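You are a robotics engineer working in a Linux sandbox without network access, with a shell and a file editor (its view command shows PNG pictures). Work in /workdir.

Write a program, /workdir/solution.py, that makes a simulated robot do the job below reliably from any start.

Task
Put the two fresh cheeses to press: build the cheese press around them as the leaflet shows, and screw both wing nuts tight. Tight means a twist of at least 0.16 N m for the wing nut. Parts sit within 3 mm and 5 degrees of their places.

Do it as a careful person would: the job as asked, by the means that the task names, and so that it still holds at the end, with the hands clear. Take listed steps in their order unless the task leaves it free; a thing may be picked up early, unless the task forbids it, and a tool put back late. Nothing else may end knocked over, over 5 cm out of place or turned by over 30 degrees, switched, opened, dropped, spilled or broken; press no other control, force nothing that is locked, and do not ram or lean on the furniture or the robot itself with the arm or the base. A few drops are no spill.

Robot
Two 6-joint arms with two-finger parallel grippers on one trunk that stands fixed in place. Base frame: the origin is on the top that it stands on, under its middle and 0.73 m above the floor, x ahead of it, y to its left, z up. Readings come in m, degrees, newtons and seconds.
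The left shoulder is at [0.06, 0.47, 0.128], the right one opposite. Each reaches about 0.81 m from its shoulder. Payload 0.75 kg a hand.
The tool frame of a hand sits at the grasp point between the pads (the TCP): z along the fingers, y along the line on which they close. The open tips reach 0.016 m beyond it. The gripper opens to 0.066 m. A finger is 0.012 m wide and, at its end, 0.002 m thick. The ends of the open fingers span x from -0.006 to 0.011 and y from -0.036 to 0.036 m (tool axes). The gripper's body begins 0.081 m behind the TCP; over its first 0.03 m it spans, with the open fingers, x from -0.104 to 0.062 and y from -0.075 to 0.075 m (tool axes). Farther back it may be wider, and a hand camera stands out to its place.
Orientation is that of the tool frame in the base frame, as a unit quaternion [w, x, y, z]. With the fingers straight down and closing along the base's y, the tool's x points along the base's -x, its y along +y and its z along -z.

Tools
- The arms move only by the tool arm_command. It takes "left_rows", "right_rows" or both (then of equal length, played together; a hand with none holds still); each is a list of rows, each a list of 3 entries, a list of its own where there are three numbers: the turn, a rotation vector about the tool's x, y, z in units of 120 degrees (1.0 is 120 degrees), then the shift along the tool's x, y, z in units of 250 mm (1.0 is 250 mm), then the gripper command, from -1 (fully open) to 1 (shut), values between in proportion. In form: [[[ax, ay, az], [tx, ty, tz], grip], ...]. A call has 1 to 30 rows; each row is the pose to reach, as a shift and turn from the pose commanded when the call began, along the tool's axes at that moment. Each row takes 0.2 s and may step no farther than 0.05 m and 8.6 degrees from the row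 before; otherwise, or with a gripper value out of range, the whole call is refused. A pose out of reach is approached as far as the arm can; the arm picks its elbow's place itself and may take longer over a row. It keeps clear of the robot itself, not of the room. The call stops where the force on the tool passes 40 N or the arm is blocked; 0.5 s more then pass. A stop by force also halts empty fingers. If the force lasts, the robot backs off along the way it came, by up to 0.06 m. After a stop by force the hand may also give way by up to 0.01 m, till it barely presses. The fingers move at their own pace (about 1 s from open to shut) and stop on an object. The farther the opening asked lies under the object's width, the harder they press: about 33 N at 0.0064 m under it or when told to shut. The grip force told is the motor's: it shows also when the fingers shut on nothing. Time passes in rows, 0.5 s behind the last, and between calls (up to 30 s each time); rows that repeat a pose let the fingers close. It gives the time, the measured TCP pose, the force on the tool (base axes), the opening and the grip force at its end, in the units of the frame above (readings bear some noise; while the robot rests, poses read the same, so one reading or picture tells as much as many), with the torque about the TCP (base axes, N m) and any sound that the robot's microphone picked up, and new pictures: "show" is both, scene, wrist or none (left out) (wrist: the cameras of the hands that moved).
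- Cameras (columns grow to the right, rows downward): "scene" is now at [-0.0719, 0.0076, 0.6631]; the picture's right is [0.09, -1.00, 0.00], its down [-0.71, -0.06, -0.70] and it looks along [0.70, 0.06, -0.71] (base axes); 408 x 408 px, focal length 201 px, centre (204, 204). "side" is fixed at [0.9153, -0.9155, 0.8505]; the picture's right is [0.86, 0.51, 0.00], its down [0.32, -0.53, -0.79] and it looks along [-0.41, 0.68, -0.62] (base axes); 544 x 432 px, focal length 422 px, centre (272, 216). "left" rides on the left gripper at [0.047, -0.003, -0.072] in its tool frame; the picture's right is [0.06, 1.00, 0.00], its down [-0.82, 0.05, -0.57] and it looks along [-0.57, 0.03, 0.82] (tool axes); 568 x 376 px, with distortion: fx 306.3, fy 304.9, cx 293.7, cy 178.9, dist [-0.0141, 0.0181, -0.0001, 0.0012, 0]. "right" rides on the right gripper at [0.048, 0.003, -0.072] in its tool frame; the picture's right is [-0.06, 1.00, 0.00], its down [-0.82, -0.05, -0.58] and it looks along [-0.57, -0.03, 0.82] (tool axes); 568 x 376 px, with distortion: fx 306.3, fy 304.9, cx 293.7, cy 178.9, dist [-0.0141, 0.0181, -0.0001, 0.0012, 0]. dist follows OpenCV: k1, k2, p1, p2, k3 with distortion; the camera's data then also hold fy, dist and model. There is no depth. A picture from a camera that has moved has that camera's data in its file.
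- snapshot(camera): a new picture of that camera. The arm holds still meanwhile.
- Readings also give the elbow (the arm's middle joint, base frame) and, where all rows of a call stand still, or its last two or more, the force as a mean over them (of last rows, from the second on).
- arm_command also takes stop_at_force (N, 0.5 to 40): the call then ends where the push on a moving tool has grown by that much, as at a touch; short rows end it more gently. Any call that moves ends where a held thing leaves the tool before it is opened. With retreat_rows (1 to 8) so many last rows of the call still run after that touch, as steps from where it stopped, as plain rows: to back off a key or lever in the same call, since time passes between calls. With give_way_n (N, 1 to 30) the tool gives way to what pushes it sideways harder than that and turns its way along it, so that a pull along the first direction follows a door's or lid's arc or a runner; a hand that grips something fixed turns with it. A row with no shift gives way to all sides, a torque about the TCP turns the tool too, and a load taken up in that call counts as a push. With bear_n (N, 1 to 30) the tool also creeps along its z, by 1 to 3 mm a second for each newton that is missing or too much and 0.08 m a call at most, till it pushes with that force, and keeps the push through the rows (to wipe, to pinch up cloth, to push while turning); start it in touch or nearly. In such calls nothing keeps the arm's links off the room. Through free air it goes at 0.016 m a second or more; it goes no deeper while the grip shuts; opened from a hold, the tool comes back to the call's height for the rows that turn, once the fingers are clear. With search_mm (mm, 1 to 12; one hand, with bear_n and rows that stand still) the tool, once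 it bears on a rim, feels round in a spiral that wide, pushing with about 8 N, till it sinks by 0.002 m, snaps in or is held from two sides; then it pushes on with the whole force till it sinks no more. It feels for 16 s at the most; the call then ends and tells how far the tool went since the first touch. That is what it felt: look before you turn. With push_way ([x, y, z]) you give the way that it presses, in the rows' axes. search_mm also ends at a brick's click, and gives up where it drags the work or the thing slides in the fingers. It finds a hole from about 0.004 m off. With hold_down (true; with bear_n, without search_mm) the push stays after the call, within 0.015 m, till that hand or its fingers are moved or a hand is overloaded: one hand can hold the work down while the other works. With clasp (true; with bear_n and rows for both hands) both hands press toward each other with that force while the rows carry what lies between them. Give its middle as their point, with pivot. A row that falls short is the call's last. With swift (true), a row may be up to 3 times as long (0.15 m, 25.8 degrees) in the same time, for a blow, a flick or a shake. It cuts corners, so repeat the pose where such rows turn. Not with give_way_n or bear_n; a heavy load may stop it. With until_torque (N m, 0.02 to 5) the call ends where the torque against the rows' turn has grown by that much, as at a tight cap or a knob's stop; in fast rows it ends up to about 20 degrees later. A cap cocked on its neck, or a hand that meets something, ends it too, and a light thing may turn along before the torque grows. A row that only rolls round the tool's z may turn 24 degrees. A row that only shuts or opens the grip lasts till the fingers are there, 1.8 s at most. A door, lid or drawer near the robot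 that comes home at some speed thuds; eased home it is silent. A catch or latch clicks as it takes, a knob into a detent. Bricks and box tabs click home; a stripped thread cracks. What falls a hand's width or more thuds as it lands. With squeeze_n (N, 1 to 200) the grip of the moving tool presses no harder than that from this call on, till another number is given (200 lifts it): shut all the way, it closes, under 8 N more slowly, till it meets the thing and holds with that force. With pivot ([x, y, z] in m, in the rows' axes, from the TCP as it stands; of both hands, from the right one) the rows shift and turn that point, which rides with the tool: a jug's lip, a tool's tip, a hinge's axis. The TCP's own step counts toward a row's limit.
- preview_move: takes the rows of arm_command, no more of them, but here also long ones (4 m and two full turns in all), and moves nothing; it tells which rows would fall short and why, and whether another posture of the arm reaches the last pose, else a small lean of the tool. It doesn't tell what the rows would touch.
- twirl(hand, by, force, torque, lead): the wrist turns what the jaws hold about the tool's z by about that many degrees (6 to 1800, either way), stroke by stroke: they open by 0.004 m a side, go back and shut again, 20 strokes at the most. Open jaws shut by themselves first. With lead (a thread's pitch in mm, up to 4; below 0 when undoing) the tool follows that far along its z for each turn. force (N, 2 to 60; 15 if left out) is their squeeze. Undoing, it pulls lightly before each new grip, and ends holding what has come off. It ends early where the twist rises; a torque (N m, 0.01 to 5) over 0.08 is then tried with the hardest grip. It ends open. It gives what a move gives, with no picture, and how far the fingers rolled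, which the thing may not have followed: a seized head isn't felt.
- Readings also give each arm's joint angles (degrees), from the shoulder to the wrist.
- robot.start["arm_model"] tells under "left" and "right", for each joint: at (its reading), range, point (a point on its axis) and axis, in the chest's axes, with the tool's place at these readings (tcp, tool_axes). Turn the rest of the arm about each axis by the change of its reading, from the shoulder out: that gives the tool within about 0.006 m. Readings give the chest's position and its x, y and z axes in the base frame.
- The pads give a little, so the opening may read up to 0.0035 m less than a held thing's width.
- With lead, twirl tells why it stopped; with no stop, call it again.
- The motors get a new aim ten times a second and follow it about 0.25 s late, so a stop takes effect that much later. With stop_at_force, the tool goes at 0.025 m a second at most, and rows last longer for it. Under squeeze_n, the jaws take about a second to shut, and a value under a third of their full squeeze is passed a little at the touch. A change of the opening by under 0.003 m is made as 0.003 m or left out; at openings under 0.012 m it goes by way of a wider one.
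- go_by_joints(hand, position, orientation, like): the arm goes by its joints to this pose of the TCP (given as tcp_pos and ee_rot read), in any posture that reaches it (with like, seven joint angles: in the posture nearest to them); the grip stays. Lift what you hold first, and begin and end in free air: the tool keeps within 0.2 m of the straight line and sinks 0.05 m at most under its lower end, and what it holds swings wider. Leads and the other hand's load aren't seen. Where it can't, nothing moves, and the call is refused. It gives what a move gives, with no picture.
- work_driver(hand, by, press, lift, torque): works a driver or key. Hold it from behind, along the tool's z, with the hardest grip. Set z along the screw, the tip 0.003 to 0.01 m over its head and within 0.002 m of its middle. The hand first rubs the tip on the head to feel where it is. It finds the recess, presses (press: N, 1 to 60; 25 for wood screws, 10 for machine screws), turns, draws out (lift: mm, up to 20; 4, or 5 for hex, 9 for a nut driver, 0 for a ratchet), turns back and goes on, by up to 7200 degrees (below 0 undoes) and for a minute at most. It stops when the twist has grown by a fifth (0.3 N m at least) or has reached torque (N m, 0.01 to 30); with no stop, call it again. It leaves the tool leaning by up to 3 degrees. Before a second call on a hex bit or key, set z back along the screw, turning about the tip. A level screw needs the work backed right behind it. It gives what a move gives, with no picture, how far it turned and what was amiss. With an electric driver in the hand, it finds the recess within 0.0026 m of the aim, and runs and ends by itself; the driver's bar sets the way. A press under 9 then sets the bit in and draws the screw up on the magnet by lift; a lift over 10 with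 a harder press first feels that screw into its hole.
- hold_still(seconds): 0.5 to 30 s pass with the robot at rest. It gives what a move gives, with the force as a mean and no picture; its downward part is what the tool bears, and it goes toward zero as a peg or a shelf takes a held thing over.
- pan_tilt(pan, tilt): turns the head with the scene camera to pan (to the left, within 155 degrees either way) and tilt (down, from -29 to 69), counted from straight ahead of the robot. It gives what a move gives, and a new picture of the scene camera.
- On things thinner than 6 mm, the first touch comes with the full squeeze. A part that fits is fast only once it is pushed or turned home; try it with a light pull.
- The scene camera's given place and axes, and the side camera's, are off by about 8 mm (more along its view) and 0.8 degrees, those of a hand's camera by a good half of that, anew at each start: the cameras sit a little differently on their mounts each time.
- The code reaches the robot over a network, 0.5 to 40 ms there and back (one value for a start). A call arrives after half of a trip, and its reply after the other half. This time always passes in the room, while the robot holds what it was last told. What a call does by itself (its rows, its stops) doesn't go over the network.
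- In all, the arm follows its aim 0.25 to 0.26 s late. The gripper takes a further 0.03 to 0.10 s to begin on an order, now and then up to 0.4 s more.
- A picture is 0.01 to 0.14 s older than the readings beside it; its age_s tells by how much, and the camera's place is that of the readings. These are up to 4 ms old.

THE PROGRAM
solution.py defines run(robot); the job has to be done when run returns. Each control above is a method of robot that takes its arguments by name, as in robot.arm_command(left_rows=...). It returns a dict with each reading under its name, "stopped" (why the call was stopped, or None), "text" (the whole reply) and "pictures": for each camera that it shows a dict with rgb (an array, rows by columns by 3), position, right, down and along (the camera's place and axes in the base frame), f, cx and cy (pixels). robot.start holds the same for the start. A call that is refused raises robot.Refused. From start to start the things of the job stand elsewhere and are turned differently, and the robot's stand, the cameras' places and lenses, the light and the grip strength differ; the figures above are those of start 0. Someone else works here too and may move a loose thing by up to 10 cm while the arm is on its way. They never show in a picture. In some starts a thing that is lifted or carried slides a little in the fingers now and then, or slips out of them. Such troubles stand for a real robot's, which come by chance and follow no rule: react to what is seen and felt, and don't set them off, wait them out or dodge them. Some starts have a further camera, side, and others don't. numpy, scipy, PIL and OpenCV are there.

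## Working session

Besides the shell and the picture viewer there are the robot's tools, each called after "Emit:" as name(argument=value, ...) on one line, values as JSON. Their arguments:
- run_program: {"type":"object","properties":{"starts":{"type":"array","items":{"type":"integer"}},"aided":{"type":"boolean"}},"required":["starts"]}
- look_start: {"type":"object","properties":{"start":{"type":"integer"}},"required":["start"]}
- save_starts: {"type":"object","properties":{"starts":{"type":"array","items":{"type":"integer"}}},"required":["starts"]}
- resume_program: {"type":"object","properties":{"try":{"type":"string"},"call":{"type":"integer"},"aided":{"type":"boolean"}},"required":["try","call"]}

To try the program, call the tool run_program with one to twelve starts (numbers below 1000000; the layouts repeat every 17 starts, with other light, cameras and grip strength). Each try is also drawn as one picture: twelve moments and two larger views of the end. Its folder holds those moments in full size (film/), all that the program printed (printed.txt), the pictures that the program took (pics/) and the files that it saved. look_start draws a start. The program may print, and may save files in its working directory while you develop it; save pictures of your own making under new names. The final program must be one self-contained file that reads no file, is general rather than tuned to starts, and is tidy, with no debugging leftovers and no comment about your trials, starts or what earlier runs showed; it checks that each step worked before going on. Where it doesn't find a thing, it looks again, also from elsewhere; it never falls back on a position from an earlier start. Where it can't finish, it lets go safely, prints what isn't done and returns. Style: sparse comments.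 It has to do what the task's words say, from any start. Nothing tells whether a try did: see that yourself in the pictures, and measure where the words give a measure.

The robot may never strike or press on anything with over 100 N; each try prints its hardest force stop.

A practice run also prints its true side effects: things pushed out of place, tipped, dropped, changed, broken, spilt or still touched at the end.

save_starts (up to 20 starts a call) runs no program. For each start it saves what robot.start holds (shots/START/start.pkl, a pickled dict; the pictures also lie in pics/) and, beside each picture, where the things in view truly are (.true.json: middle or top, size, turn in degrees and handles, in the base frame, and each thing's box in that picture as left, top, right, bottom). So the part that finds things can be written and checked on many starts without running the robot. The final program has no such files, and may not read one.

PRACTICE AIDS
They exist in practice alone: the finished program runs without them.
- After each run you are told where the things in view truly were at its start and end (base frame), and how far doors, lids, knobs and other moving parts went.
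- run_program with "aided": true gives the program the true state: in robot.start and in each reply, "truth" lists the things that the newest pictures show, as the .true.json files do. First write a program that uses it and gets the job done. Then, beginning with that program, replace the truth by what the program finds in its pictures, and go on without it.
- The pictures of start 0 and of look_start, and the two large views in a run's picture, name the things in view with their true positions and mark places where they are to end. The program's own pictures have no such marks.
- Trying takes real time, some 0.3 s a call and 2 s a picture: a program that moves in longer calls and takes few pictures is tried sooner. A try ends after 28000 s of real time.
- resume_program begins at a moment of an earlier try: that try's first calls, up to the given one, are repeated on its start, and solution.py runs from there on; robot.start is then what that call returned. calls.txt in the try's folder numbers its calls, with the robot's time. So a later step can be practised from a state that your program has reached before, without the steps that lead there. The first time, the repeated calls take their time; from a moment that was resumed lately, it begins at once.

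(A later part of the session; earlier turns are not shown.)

View /workdir/dev/m.png

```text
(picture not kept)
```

```bash
cd /workdir/dev; cat src/h_look.py src/h_seek.py
```

```text
# ---------------------------------------------------------------- looking

# Tool poses of the right arm for a survey: x, y, z, azimuth and lean.
SURVEY = [(0.55, -0.45, 0.28, -120, -30), (0.32, -0.35, 0.26, 0, -15), (0.31, -0.15, 0.25, 10, 0),
          (0.42, -0.17, 0.24, 70, 10), (0.55, -0.25, 0.28, 180, -30), (0.5, -0.55, 0.28, 90, 0),
          (0.35, -0.55, 0.28, 60, 0)]
PARKED = np.array([0, -15, 100, 0, 90, 0])
LEAST = 0.42  # the merit from which on a fit is trusted


def strain(q):
    """Grows as a posture nears the joints' limits, and as the arm straightens and so gets shaky."""
    limits = np.maximum(1 - np.minimum(q - JOINT_LOW, JOINT_HIGH - q) / 12, 0)
    return (limits ** 2).sum(-1) + (np.maximum(80 - q[..., 2], 0) / 33) ** 2


class Observer(Robot):
    """Keeps the belief up to date from the hands' cameras."""

    def __init__(self, controls):
        super().__init__(controls)
        self.belief = Belief()
        for arm in self.arms:
            self.belief.reset(arm, np.diag(ARM_DOUBT ** 2))

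    def add(self, kind, T, cov):
        self.things.append(Thing(kind, T))
        self.belief.reset(self.things[-1], cov)
        return self.things[-1]

    def put(self, thing, parent, T, cov):
        """From now on the thing is believed to be at T and to move with its parent."""
        thing.parent, thing.local = parent, inv(parent.pose()) @ T if parent else T
        self.belief.reset(thing, cov)

    def all_of(self, kind):
        return [thing for thing in self.things if thing.kind is kind]

    def nearest_arm(self, point):
        return min(self.arms, key=lambda arm: norm(arm.shoulder - point))

    def scenery(self, but=None):
        return [(t.kind, t.pose()) for t in self.placed() if t is not but and t.kind is not UNSEEN]

    def travel(self, arm, goal, **options):
        self.belief.loosen(arm, np.diag(ARM_DRIFT ** 2))
        return super().travel(arm, goal, **options)

    def park(self, arm):
        if np.abs(arm.q - PARKED).max() > 2:
            try:
                self.travel(arm, PARKED)
            except NoWay:
                self.travel(self.other(arm), PARKED)
                self.travel(arm, PARKED)

    def view(self, arm, reply=None):
        reply = reply or self.send({arm: [arm.aim]}, show="wrist")
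        return View(reply["pictures"][arm.side], arm, self.other(arm))

    def views(self):
        reply = self.send({arm: [arm.aim] for arm in self.arms}, show="wrist")
        return [self.view(arm, reply) for arm in self.arms]

    def study(self, view, slack=0.12, skip=None):
        """Fits the things in a view, the large ones first, and notes those that are plainly missing."""
        for thing in sorted(self.placed(), key=lambda t: -t.kind.radius):
            if thing is not skip and thing.kind not in (LEAFLET, PEGS, UNSEEN):
                if view.sees(thing.points()).mean() > 0.12:
                    fit = self.belief.observe(view, thing, self.scenery(thing), LEAST, slack)
                    if fit.share > 0.6 and fit.score() < 0.18 and norm((thing.pose() - view.camera())[:3, 3]) < 0.3:
                        view.missing.append(thing)

    def track(self, views, thing, wide):
        """Follows a thing that may have moved by as much as `wide`; gives the merit of its fit."""
        for view in views:
            self.study(view, skip=thing)
        scenery, T, near = self.scenery(thing), thing.pose(), doubt(0.7, 0.7, 0.7, 0.7)
        fits = [Fit(views, thing.shape(), T, cov, scenery)
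                for cov in (near, block_diag(wide[:3, :3], near[3:, 3:]), wide)]
        best = max(fits, key=lambda fit: fit.score() - 0.05 * fits.index(fit))
        if best is not fits[0] and best.merit > LEAST:
            note("      shifted", thing.kind.name, np.array([f.score() for f in fits]) * 100, step_to(T, best.pose))
            self.put(thing, thing.parent, best.pose, doubt(1, 1, 1.5, 1.5))
        merit = 0
        for view in views:
            fit = self.belief.observe(view, thing, scenery, LEAST)
            if fit.merit > LEAST and not fit.taken:
                note("      rejected", thing.kind.name, fit.merit, step_to(thing.pose(), fit.pose))
                self.belief.loosen(thing, doubt(1.5, 1.5, 1.5, 1.5))
                fit = self.belief.observe(view, thing, scenery, LEAST)
            merit = max(merit, fit.merit)
        return merit

    def floor(self):
        """The height above which a hand is clear of lost parts."""
        return max([0.06 + max(t.kind.half[2], 0.04) for t in self.things if t.lost], default=0)

    def vantage(self, arm, points, but=None, unlike=(), coming=()):
        """The posture from which the arm's camera best sees these points, and from a new side."""
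        centre, scenery, options = points.mean(0), self.scenery(but), []
        sides = [view.camera()[:3, 3] - centre for view in unlike]
        for azimuth, pitch, distance in product(range(0, 360, 20), (15, 40, 65), (0.18, 0.24, 0.32, 0.42)):
            tool = arm.facing(centre, azimuth, pitch, distance)
            q = arm.solve(tool)
            if q is not None and tool[2, 3] > self.floor():
                novelty = min([angle(arm.camera(q)[:3, 3] - centre, side) for side in sides], default=90)
                options.append((strain(q) / 2 + distance / 0.08 + (max(70 - novelty, 0) / 30) ** 2
                                + abs(pitch - 45) / 50 + norm(q - arm.q) / 300, q))
        found = []
        for cost, q in sorted(options, key=first):
            if len(found) > 2 and cost > sorted(option[0] for option in found)[2]:
                break
            if min(self.room(arm, [q], arm.width)[0], self.elbow_room(arm, [q], coming)[0]) > 0.015:
                seen = Sight(arm, q, self.other(arm)).sees(points, scenery).mean()
                if seen > 0.15:
                    found.append((cost + 7 * (1 - seen), q))
        for _, q in sorted(found, key=first)[:3]:
            with suppress(Trouble):
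                self.route(arm, q)
                return q
        return None

    def open_up(self, arm):
        """Opens the empty hand if there is room for that, so that its camera sees more."""
        if arm.opening < FULL_OPENING and self.room(arm, [arm.q], FULL_OPENING)[0] > 5 * MM:
            self.set_jaws([arm], FULL_OPENING)

    def behold(self, arm, points, **options):
        """A view of these points, if the empty hand can get one."""
        self.open_up(arm)
        q = self.vantage(arm, points, **options)
        return [] if q is None else [self.view(arm, self.travel(arm, q, show="wrist"))]

    def survey(self, arm):
        self.open_up(arm)
        side, views = 1 if arm is self.right else -1, []
        for x, y, z, azimuth, lean in SURVEY:
            q = arm.reach(pointing((x, side * y, z), side * azimuth, lean))
            views.append(self.view(arm, self.travel(arm, q, show="wrist")))
        self.park(arm)
        return views


# ---------------------------------------------------------------- finding

CELL = 0.003
GRID = np.moveaxis(np.mgrid[0.2:0.82:CELL, -0.75:0.75:CELL, 0:1], 0, -1)[:, :, 0]
TABLE = (GRID[..., 0] > 0.27) & (GRID[..., 0] < 0.78) & (np.abs(GRID[..., 1]) < 0.64)
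PARTS = [PAN, BAR, HOOP, HOOP, CHEESE, CHEESE, FOLLOWER, FOLLOWER, SPRING, SPRING, COLLAR, COLLAR, NUT, NUT]
SMALL = (SPRING, COLLAR, NUT)


def stencil(kind, yaw):
    """A filter that answers to the part's footprint on another colour."""
    body, reach = kind.solids[0], int(kind.radius / CELL) + 6
    cells = np.moveaxis(np.mgrid[-reach:reach + 1, -reach:reach + 1, 0:1], 0, -1)[:, :, 0] * CELL
    depth = body.depth(cells @ turn(Z * yaw) + body.centre)
    inside, around = depth < 0, (depth > 0.003) & (depth < 0.015)
    return inside / inside.sum() - around / around.sum()


class Finder(Observer):
    """Finds parts by their colour and makes sure of them by their edges."""

    def nooks(self):
        """The places between the rim of the pan and its hoops, in which a small part may lie anyhow."""
        return [apply(pan.pose(), MM * np.array([x, y, -7])) for pan in self.all_of(PAN) if pan.parent
                for x, y in product((-70, 0, 70), (-29, 29))]

    def in_nook(self, place):
        return any(norm(place - nook) < 0.025 for nook in self.nooks())

    def evidence(self, fit):
        """How much the pictures speak for a fit. Steel in the pan has no contrast to show."""
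        plain = fit.kind is NUT and self.in_nook(fit.pose[:3, 3])
        return (fit.merit + 0.12 if plain else fit.score()) * min(fit.share / 0.45, 1)

    def rating(self, fit):
        """The evidence for a fit, less what it floats or sinks into other things."""
        gap = self.gaps(moved_balls(fit.pose, fit.kind.balls), self.all_of(PEGS)).min() / MM
        twin = any(norm((t.pose() - fit.pose)[:3, 3]) < 1.5 * t.kind.half.min()
                   for t in self.placed() if t.kind is fit.kind)
        return self.evidence(fit) - 0.03 * max(gap - 2, -2 * (gap + 2), 0) - twin

    def ground(self, places, but=None):
        """The places lifted onto what is known to lie there."""
        heights = np.zeros(len(places))
        for kind, T in self.scenery(but):
            if kind in (TRAY, BASE, PAN, BAR):
                near = np.linalg.norm(places - T[:3, 3], axis=1) < kind.radius + 0.02
                eye = T[:3, 3] * [1, 1, 0] + Z * 20
                rays = (places[near] - eye) @ T[:3, :3]
                top = 20 * (1 - kind.solids[0].entry(apply(inv(T), eye), rays))
                heights[near] = np.maximum(heights[near], top)
        return places + np.outer(heights, Z)

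    def sightings(self, kind, views, region):
        """Places on the ground, with headings, where the views show a patch like the part."""
        places, scenery = self.ground(GRID[region]), self.scenery()
        points = places + Z * (kind.solids[0].centre[2] - kind.corners[:, 2].min())
        shades = np.array([view.shades(kind.skin, points) for view in views])
        if kind in (TRAY, BASE):
            shades = 0.35 * shades + 0.65 * (1 - np.array([view.shades("table", points) for view in views]))
        some = shades.max(0) > 0.3
        alike, weights = [(k, T) for k, T in scenery if k.skin in PALE and kind.skin in PALE], []
        for view in views:
            rays = points[some] - view.camera()[:3, 3]
            seen = view.sees(points[some], scenery) & view.sees(points[some] + unit(rays) * 0.03, alike)
            weights.append(seen / (rays ** 2).sum(1))
        votes, cells = np.zeros(region.shape, np.float32), tuple(np.argwhere(region)[some].T)
        votes[cells] = (weights * shades[:, some]).sum(0) / (np.sum(weights, 0) + 4)
        yaws = range(0, 180, 4) if kind.radius > 0.05 else [0]
        answers = np.array([cv2.filter2D(votes, -1, stencil(kind, yaw), borderType=cv2.BORDER_CONSTANT)[region]
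                            for yaw in yaws])
        best, found = answers.max(0), []
        while len(found) < 5 and best.max() > 0.04:
            i = best.argmax()
            found.append((places[i], yaws[answers[:, i].argmax()]))
            best[np.linalg.norm((places - places[i])[:, :2], axis=1) < 1.5 * kind.half[:2].min() + 0.01] = 0
        return found

    def identify(self, kind, views, place, yaw):
        """The best fit of a part that lies level or leans at a place."""
        scenery, points = self.scenery(), apply(kind.resting(place, 0, yaw), kind.balls[:, :3])
        wedged = kind in SMALL and len(views) > 4 and self.in_nook(place)
        views = sorted(views, key=lambda v: -v.sees(points, scenery).mean() / norm(v.camera()[:3, 3] - place))[:4]
        large, fits = kind.radius > 0.05, []
        for tilt in kind.tilts:
            for turned_by in [0] if large or not (tilt % 180 or kind.spin) else range(0, 360, 30):
                T = kind.resting(place, tilt, yaw + turned_by)
                if not any(likeness(kind, T, S) for S, _ in fits):
                    fits.append((T, Fit(views, kind, T, doubt(5, 0.5, 0.5, 3 if large else 12), scenery)))
        level = sorted([(self.rating(fit), fit) for _, fit in fits], key=first, reverse=True)
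        starts = [fit.pose for rating, fit in level[:3] if rating > max(0.3, level[0][0] - 0.2)]
        if 0.2 < level[0][0] < 0.75 and not large:
            starts += [kind.resting(place * [1, 1, 0.5], 25, way) for way in range(0, 360, 60)]
        if level[0][0] < 0.75 and wedged:
            draws = np.random.default_rng(0)
            starts += [pose(place * [1, 1, 0] + draws.normal([0, 0, 33], [5, 5, 2]) * MM, R)
                       for R in Rotation.random(300 if kind is NUT else 60, draws).as_matrix()]
        leaning = [Fit(views, kind, T, doubt(4, 4, 4 if large else 12, 2 if large else 10), scenery) for T in starts]
        rating, best = max(level[:1] + [(self.rating(fit) - 0.03, fit) for fit in leaning], key=first)
        again = Fit(views, kind, best.pose, doubt(1.5, 1, 2, 2), scenery)
        return max((rating, best), (self.rating(again) - 0.03, again), key=first)

    def haunts(self, kind, views, region):
        """Places where a shiny part doesn't stand out by its colour. It takes many views to rule a nook out."""
        pegs = [apply(pegs.pose(), peg.centre * [1, 1, 0] + Z * TRAY.half[2])
                for pegs, peg in product(self.all_of(PEGS), PEGS.solids)]
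        return [(place, 0) for place in pegs + self.nooks() * (len(views) > 4)
                if kind in (COLLAR, NUT) and region[tuple(((place - GRID[0, 0])[:2] / CELL).astype(int))]]

    def find(self, kind, views, region):
        """The pose of a part whose place is not known, or None."""
        found = [(0.5, None)]
        for place, yaw in self.sightings(kind, views, region) + self.haunts(kind, views, region):
            rating, fit = self.identify(kind, views, place, yaw)
            note("   candidate", kind.name, fit.pose[:3, 3] / MM, angle(fit.pose[:3, 2], Z), fit.merit, fit.contrast, fit.share, rating)
            found.append((rating, fit.pose))
            if rating > 0.7:
                break
        return max(found, key=first)[1]

    def lay(self, thing, T):
        """Believes a thing to lie at T, on whatever is under it."""
        def gap():
            return self.gaps(moved_balls(thing.pose(), thing.kind.balls), others).min() / MM
        others = [t for t in self.things if t.kind is not TRAY or t is thing]
        self.put(thing, None, T, doubt(2, 1.5, 2, 2))
        tilt = angle(T[:3, 2], Z)
        if min(tilt, 180 - tilt) < 3 and abs(gap()) < 3:
            thing.local = turned(T, turn_onto(T[:3, 2], Z * np.sign(T[2, 2])), T[:3, 3])
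            self.put(thing, None, shifted(thing.local, -Z * gap() * MM), doubt(2, 0.4, 0.5, 2))
        elif abs(gap()) < 3:
            self.put(thing, None, shifted(T, -Z * gap() * MM / 2), doubt(2, 0.8, 2, 2))

    def calibrate(self, views):
        """Finds the trays and the base in rough views, and with them the errors of the arms."""
        def support(kind, T):
            fits = [Fit([view], kind, T, doubt(20, 10, 3, 5), []) for view in views]
            return sum(fit.merit + fit.contrast for fit in fits)
        for slacks in ((8, 5), (5, 3, 1.5)):
            self.things = []
            for kind, count in ((TRAY, 2), (BASE, 1)):
                for place, yaw in self.sightings(kind, views, TABLE)[:count]:
                    poses = [kind.resting(place * [1, 1, 0], 0, yaw + quarter) for quarter in (0, 90)]
                    self.add(kind, max(poses, key=lambda T: support(kind, T)), doubt(15, 0.3, 0.1, 5))
            if len(self.things) < 3:
                raise Trouble("the trays and the base are not all in sight")
            for slack, view in product(slacks, views):
                self.study(view, slack)

    def explore(self):
        """Looks the table over from above, clear of all that may stand on it, and maps it."""
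        self.things = [Thing(UNSEEN, np.eye(4))]
        for arm in self.arms:
            self.park(arm)
        self.recognise(self.survey(self.left) + self.survey(self.right))
        for thing in self.things:
            if thing.lost:
                self.search(thing)

    def recognise(self, views):
        def add_best(kind, fits):
            self.add(kind, max(fits, key=Fit.score).pose, doubt(1, 1, 1, 1))
        self.calibrate(views)
        add_best(LEAFLET, [Fit(views, LEAFLET_FACE, flat(0.2, y), doubt(25, 0.5, 0.3, 6), [])
                           for y in np.arange(-0.15, 0.16, 0.06)])
        for kinds, slack in ((PARTS[:8], 0.6), (PARTS[8:], 0.12)):
            for kind in kinds:
                T = self.find(kind, views, TABLE)
                thing = self.add(kind, flat(0.5, 0.3 if kind in (HOOP, CHEESE, FOLLOWER) else -0.3), doubt(9, 9, 9, 9))
                thing.lost = T is None
                if not thing.lost:
                    self.lay(thing, T)
            for view in views:
                self.study(view, slack)
        add_best(PEGS, [Fit(views, PEGS, T, doubt(0.5, 0.3, 0.1, 0.2), self.scenery())
                        for tray in self.all_of(TRAY) for T in spun(tray.pose(), 180)])

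    def look_round(self, centre, radius, earlier):
        views = []
        for arm in sorted(self.arms, key=lambda arm: norm(arm.shoulder - centre))[:1 + (radius > 0.15)]:
            self.park(self.other(arm))
            if radius > 1:
                views += self.survey(arm)
            for _ in range(2 * (radius < 1)):
                circle = centre * [1, 1, 0] + ring(min(radius * 0.6, 0.2) / MM, 20, n=12)
                views += self.behold(arm, circle, unlike=earlier + views)
        for view in views:
            self.study(view)
        return views

    def close_look(self, thing, earlier=()):
        arm = self.nearest_arm(thing.pose()[:3, 3])
        self.park(self.other(arm))
        return self.behold(arm, thing.points(), but=thing, unlike=earlier)

    def verify(self, thing, views):
        """Looks closely and from a new side at what may be a lost part; adds that view to the others."""
        close = self.close_look(thing, views)
        for view in close:
            self.study(view)
        views += close
        T = thing.pose()
        place = T[:3, 3] * [1, 1, 0] + Z * max(thing.points()[:, 2].min(), 0)
        poses = [T, self.identify(thing.kind, views, place, heading(T[:3, 0]))[1].pose]
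        fit = max([Fit(views, thing.kind, S, doubt(1.5, 1, 2, 2), self.scenery()) for S in poses], key=self.rating)
        self.lay(thing, fit.pose)
        score = self.evidence(Fit(close or views, thing.kind, fit.pose, doubt(1, 1, 1, 1), self.scenery()))
        note("   verify", score, self.rating(fit), fit.pose[:3, 3] / MM)
        return score > 0.6 and self.rating(fit) > 0.5

    def search(self, thing):
        """Looks for a lost part in ever wider circles, from ever new sides."""
        before, views = thing.pose(), []
        for radius in (0.14, 0.2, 0.35, 2):
            views += self.look_round(before[:3, 3], radius, views)
            region = np.linalg.norm(GRID[..., :2] - before[:2, 3], axis=2) < radius
            for _ in range(3 * bool(views)):
                T = self.find(thing.kind, views, region)
                if T is None:
                    break
                self.lay(thing, T)
                unmoved = norm((T - before)[:3, 3]) < 4 * MM
                if self.verify(thing, views) or unmoved and not thing.faint:
                    thing.lost, thing.faint = False, unmoved
                    self.track(views[-2:], thing, doubt(2, 1, 2, 2))
                    return
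                region &= np.linalg.norm(GRID[..., :2] - T[:2, 3], axis=2) > thing.kind.half[:2].min()
        self.put(thing, None, before, doubt(9, 9, 9, 9))
```

```bash
cd /workdir/dev; cat src/l_job.py src/f_belief.py; cat aid.py; ls; ls *.py | wc -l
```

```text
# ---------------------------------------------------------------- the job

class Job(Screwer):
    """Works through the leaflet, and clears up after each step that fails."""

    def pending(self):
        return [seat for seat in self.seats if seat.thing is None or seat.loose]

    def advance(self, seat):
        if not self.all_of(PEGS):
            return self.explore()
        if seat.thing:
            return self.tighten(seat)
        thing = min([t for t in self.all_of(seat.kind) if t.parent is None],
                    key=lambda t: (t.lost, seat.parent and norm((t.pose() - seat.pose())[:3, 3])))
        if thing.lost:
            self.search(thing)
        if thing.lost:
            raise Stuck(f"a {thing.kind.name} is nowhere to be seen")
        if thing is self.base:
            self.place_base(thing, seat)
        else:
            self.install(thing, seat)

    def free_hands(self):
        for arm in self.arms:
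            for thing in self.held(arm):
                self.set_jaws([arm], 0, arm.grip.squeeze)
                thing.lost = not arm.grip.fits(arm.width)
                if thing.lost:
                    self.put(thing, None, thing.pose(), doubt(9, 9, 9, 9))
        for arm in sorted(self.arms, key=self.engaged):
            with suppress(Trouble):
                if self.engaged(arm):
                    self.withdraw(arm)
            self.jump(arm, np.maximum(arm.q - [0, 2, 0, 0, 0, 0], JOINT_LOW))
            with suppress(NoWay):
                if not self.held(arm):
                    self.travel(arm, PARKED)
        for arm in self.arms:
            for thing in self.held(arm):
                self.park(self.other(arm))
                self.set_down(arm, thing, self.pending()[0])

    def in_seat(self, thing, seat):
        """Looks whether a part that was lost sight of sits in its seat after all."""
        if thing.kind is not seat.kind or thing is self.base or norm((thing.pose() - seat.pose())[:2, 3]) > 0.03:
            return False
        views = self.look_into(thing, seat)
        self.check_base(views)
        fit = max([Fit(views, thing.kind, T, doubt(1.5, 1.5, 1, 8 if seat.loose else 1), self.scenery(thing))
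                   for T in spun(seat.pose(), 15)[:12 if seat.loose else 1]], key=lambda fit: fit.merit)
        note("   in seat?", fit.merit, fit.contrast)
        seat.thing = None
        if fit.merit < 0.5 or fit.contrast < 0.2:
            return False
        thing.lost = False
        seat.stance = turn(Z * heading((inv(seat.pose()) @ fit.pose)[:3, 0]) * seat.loose)
        self.confirm(thing, seat, views, True)
        return True

    def recover(self, trouble):
        """Frees both hands, and finds again what was lost."""
        note("   RECOVER", trouble)
        if isinstance(trouble, Lost):
            trouble.thing.lost = True
        self.free_hands()
        for thing in self.things:
            if thing.lost and not self.in_seat(thing, self.pending()[0]):
                self.search(thing)
                if thing is self.base and not any(seat.thing for seat in self.seats if seat.kind is BAR):
                    self.seats[0].thing = None

    def build(self):
        trouble, tries, draws = None, dict.fromkeys(self.seats, 0), np.random.default_rng(0)
        while self.pending():
            seat = self.pending()[0]
            tries[seat] += 2 if trouble else 1
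            if tries[seat] > 24:
                raise Stuck(trouble or f"a {seat.kind.name} cannot be brought to its seat")
            self.whim = draws.normal(size=(3, 3)) * 0.3 * np.clip(tries[seat] - 3, 0, 5)
            try:
                if trouble:
                    self.recover(trouble)
                self.advance(self.pending()[0])
                trouble = None
            except (Trouble, np.linalg.LinAlgError) as mishap:
                trouble = mishap

    def clear_away(self):
        with suppress(Trouble, Stuck):
            self.free_hands()
        for arm in self.arms:
            with suppress(Trouble):
                self.park(arm)

    def work(self):
        for arm in self.arms:
            self.jump(arm, arm.q - [0, 8, 0, 0, 0, 0])
        try:
            self.build()
        except Exception as reason:
            print(f"Stopped: {reason}. Not done:", ", ".join(
                f"{'tighten' if seat.thing else 'place'} a {seat.kind.name}" for seat in self.pending()))
        self.clear_away()
        if not self.pending():
            print("The press is built and both wing nuts are tight.")


def run(robot):
    Job(robot).work()
# ---------------------------------------------------------------- what is believed

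def doubt(shift, rise, tilt, yaw):
    return np.diag(np.square([shift, shift, rise, tilt, tilt, yaw], dtype=float))


class Thing:
    """A part, with its pose in the frame of its parent: a hand, another part or the room."""

    def __init__(self, kind, T):
        self.kind, self.local, self.parent, self.lost = kind, T, None, False
        self.lay = T  # how it lay before it was picked up
        self.faint = False  # it was missed once although it had not moved

    def pose(self):
        return self.parent.pose() @ self.local if self.parent else self.local

    def placed(self):
        return not self.lost and (not isinstance(self.parent, Thing) or self.parent.placed())

    def shape(self):
        return SQUEEZED_CHEESE if self.kind is CHEESE and isinstance(self.parent, Arm) else self.kind

    def points(self):
        return apply(self.pose(), self.kind.balls[:, :3])

    def chain(self):
        return [self] + (self.parent.chain() if self.parent else [])

    def nudge(self, step):
        self.local = nudged(self.local, step)


class Belief:
    """A Kalman filter over arms and things; each keeps its own mean, this keeps the covariance."""

    def __init__(self):
        self.slots, self.cov = {}, np.zeros((0, 0))

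    def reset(self, member, cov):
        if member not in self.slots:
            self.slots[member] = len(self.cov) + np.arange(len(cov))
            self.cov = block_diag(self.cov, cov)
        slot = self.slots[member]
        self.cov[slot] = self.cov[:, slot] = 0
        self.loosen(member, cov)

    def loosen(self, member, cov):
        self.cov[np.ix_(self.slots[member], self.slots[member])] += cov

    def slope(self, measure, members):
        value = measure()
        J = np.zeros((len(value), len(self.cov)))
        for member in set(members):
            slot = self.slots[member]
            for column, step in zip(slot, np.eye(len(slot)) * 0.01):
                member.nudge(step)
                J[:, column] = (measure() - value) / 0.01
                member.nudge(-step)
        return J

    def correct(self, J, miss, noise):
        """Takes a measurement in, unless it is far from all that is believed."""
        spread = self.cov @ J.T
        weight = np.linalg.inv(J @ spread + noise)
        surprise = miss @ weight @ miss
        if surprise > 50:
            return False
        weight /= max(surprise / 15, 1)
        step = spread @ weight @ miss
        for member, slot in self.slots.items():
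            member.nudge(step[slot])
        self.cov -= spread @ weight @ spread.T
        self.cov = (self.cov + self.cov.T) / 2
        return True

    def observe(self, view, thing, scenery, least, slack=0.12):
        """Fits a thing to a view and takes the fit in if its merit is at least `least`."""
        camera, T = view.camera(), thing.pose()
        J = self.slope(lambda: step_to(T, camera @ inv(view.camera()) @ thing.pose()),
                       [view.arm] + thing.chain())
        lever = np.eye(6)
        lever[:3, 3:] = np.radians(np.cross(T[:3, 3] - camera[:3, 3], np.eye(3))) / MM
        jitter = doubt(slack, slack, slack * 0.8, slack * 0.8)
        if view.arm not in thing.chain():
            jitter += lever @ doubt(0.12, 0.12, 0.05, 0.05) @ lever.T
        fit = Fit([view], thing.shape(), T, J @ self.cov @ J.T + jitter, scenery)
        fit.taken = fit.merit >= least and self.correct(
            J, step_to(T, fit.anchor) + fit.step, fit.cov + jitter)
        return fit


from dv import *
from rec import Rec
import os,lib,io,traceback
KK={k.name:k for k in KN.values()}
SHARED={'K'+k.name:k for k in vars(lib).values() if isinstance(k,Kind) and k is not lib.SQUEEZED_CHEESE}
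LIMIT=[3]
class Pk(pickle.Pickler):
    def persistent_id(s,x):
        if isinstance(x,Kind): return 'K'+x.name
        if isinstance(x,Rec): return 'rec'
def dump(o,name):
    with open(name,'wb') as f: Pk(f).dump(o)
def undump(name,R=None):
    class U(pickle.Unpickler):
        def find_class(s,m,n): return Trouble if n=='Lost' else super().find_class(m,n)
        def persistent_load(s,k): return R if k=='rec' else SHARED[k]
    return U(open(name,'rb')).load()
class Dev(Job):
    troubles=0
    def recover(s,t):
        s.troubles+=1
        if s.troubles>LIMIT[0]: raise Stuck(f'dev limit: {t}')
        print((['']+traceback.format_exception(t))[-2].strip().split('\n')[0][-30:],'call',s.controls.count())
        dump((s,t),f'trouble_{s.controls.count()}.pkl')
        try: super().recover(t)
        except (Trouble,Stuck): raise
        except Exception: print('CRASH',traceback.format_exc()); raise
    def advance(s,seat):
        n=s.controls.count(); i=s.seats.index(seat); dump(s,f'state_{i}_{n}.pkl'); t=time.time(); c=time.process_time()
        print(f'== {i} {seat.kind.name} call {n}',flush=True)
        if i>=UNTIL[0]: raise Stuck('dev stop')
        try: super().advance(seat)
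        except (Trouble,Stuck): raise
        except Exception: print('CRASH',traceback.format_exc()); raise
        print(f'   took {time.time()-t:.0f}s cpu {time.process_time()-c:.0f}s')
UNTIL=[99]
def quiet():
    import sys
    sys.stdout=open('notes.txt','w',buffering=1)
def full(robot):
    quiet()
    R=Rec(robot); o=Dev(R); guarded(R,o,o.work)
def begin(robot,cls=Dev):
    """start from the cached calibration of this start (102..118)"""
    n=int(os.getcwd().split('start')[-1]); R=Rec(robot); o=cls(R)
    D=pickle.load(open(f'/workdir/dev/cal/{n}.pkl','rb'))
    for a,e in zip(o.arms,D['errors']): a.errors=e; o.belief.reset(a,np.diag((ARM_DOUBT/8)**2))
    for k,T in D['things']:
        t=o.add(KK[k],T,doubt(.7,.3,.1,.3))
        if KK[k] not in (TRAY,BASE): o.lay(t,T)
    tr=min(of(o,TRAY),key=lambda t:t.pose()[1,3]); o.add(PEGS,tr.pose(),doubt(1,.1,.1,.5))
    o.add(LEAFLET,pose(*D['leaflet']),doubt(2,.1,.1,1))
    for a in o.arms: o.jump(a,a.q-[0,8,0,0,0,0])
    for a in o.arms: o.park(a)
    return R,o
def resume(robot,pattern):
    quiet()
    f=sorted(glob.glob('/workdir/runs/'+pattern))[0]; R=Rec(robot,int(f[:-4].split('_')[-1])); o=undump(f,R)
    for a,b in zip(o.seats,leaflet()): a.__dict__.update({k:v for k,v in b.__dict__.items() if k not in('parent','thing') and not (k in('loose','local') and hasattr(a,'loose'))})
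    return R,o
def of(o,k): return [t for t in o.things if t.kind is k]
def guarded(R,o,job):
    try: job()
    except Exception as t: print('TROUBLE',t); print(traceback.format_exc()[-700:])
    finally: dump(o,f'state_end_{R.count()}.pkl'); R.save()
__pycache__
a.txt
a2.txt
aid.py
b.txt
b2.txt
build.sh
cal
calls.py
cams.pkl
cams2.pkl
carry_old.txt
colours.pkl
drop.py
dv.py
e1.py
e2.py
e41.py
e42.py
e43.py
e44.py
e45.py
e46.py
e47.py
e48.py
e49.py
e50.py
e51.py
e52.py
ed.py
err11.pkl
err7.pkl
err8.pkl
ex.py
final.py
final_058.py
final_063.py
geo.py
geom.pkl
kc.py
kin.py
lg.py
lib.py
lib_new.py
lib_old8.py
m.png
make.sh
mont.py
moved.py
off.py
p.prof
p_new.txt
p_old.txt
plan.sh
rec.py
rec102.txt
rec103.txt
rec104.txt
rec105.txt
rec106.txt
rec107.txt
rec108.txt
rec109.txt
rec110.txt
rec111.txt
rec112.txt
rec113.txt
rec114.txt
rec115.txt
rec116.txt
rec117.txt
rec118.txt
replay.py
sheet.py
show.py
sides_a.png
sides_b.png
src
src_old1
src_old2
src_old3
src_old4
src_old5
src_old6
src_old7
src_old8
t1.py
t10.py
t100.py
t101.py
t102.py
t103.py
t104.py
t105.py
t11.py
t12.py
t13.py
t14.py
t15.py
t16.py
t17.py
t18.py
t19.py
t2.py
t20.py
t21.py
t22.py
t23.py
t24.py
t25.py
t26.py
t27.py
t28.py
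t29.py
t3.py
t30.py
t31.py
t32.py
t33.py
t34.py
t35.py
t36.py
t37.py
t38.py
t39.py
t4.py
t40.py
t41.py
t42.py
t43.py
t44.py
t45.py
t46.py
t47.py
t48.py
t49.py
t5.py
t50.py
t51.py
t52.py
t53.py
t54.py
t55.py
t56.py
t57.py
t58.py
t59.py
t6.py
t60.py
t61.py
t62.py
t63.py
t64.py
t65.py
t66.py
t67.py
t68.py
t69.py
t7.py
t70.py
t71.py
t72.py
t73.py
t74.py
t75.py
t76.py
t77.py
t78.py
t79.py
t8.py
t80.py
t81.py
t82.py
t83.py
t84.py
t85.py
t86.py
t87.py
t88.py
t89.py
t9.py
t90.py
t91.py
t92.py
t93.py
t94.py
t95.py
t96.py
t97.py
t98.py
tab.py
unused.py
143
```

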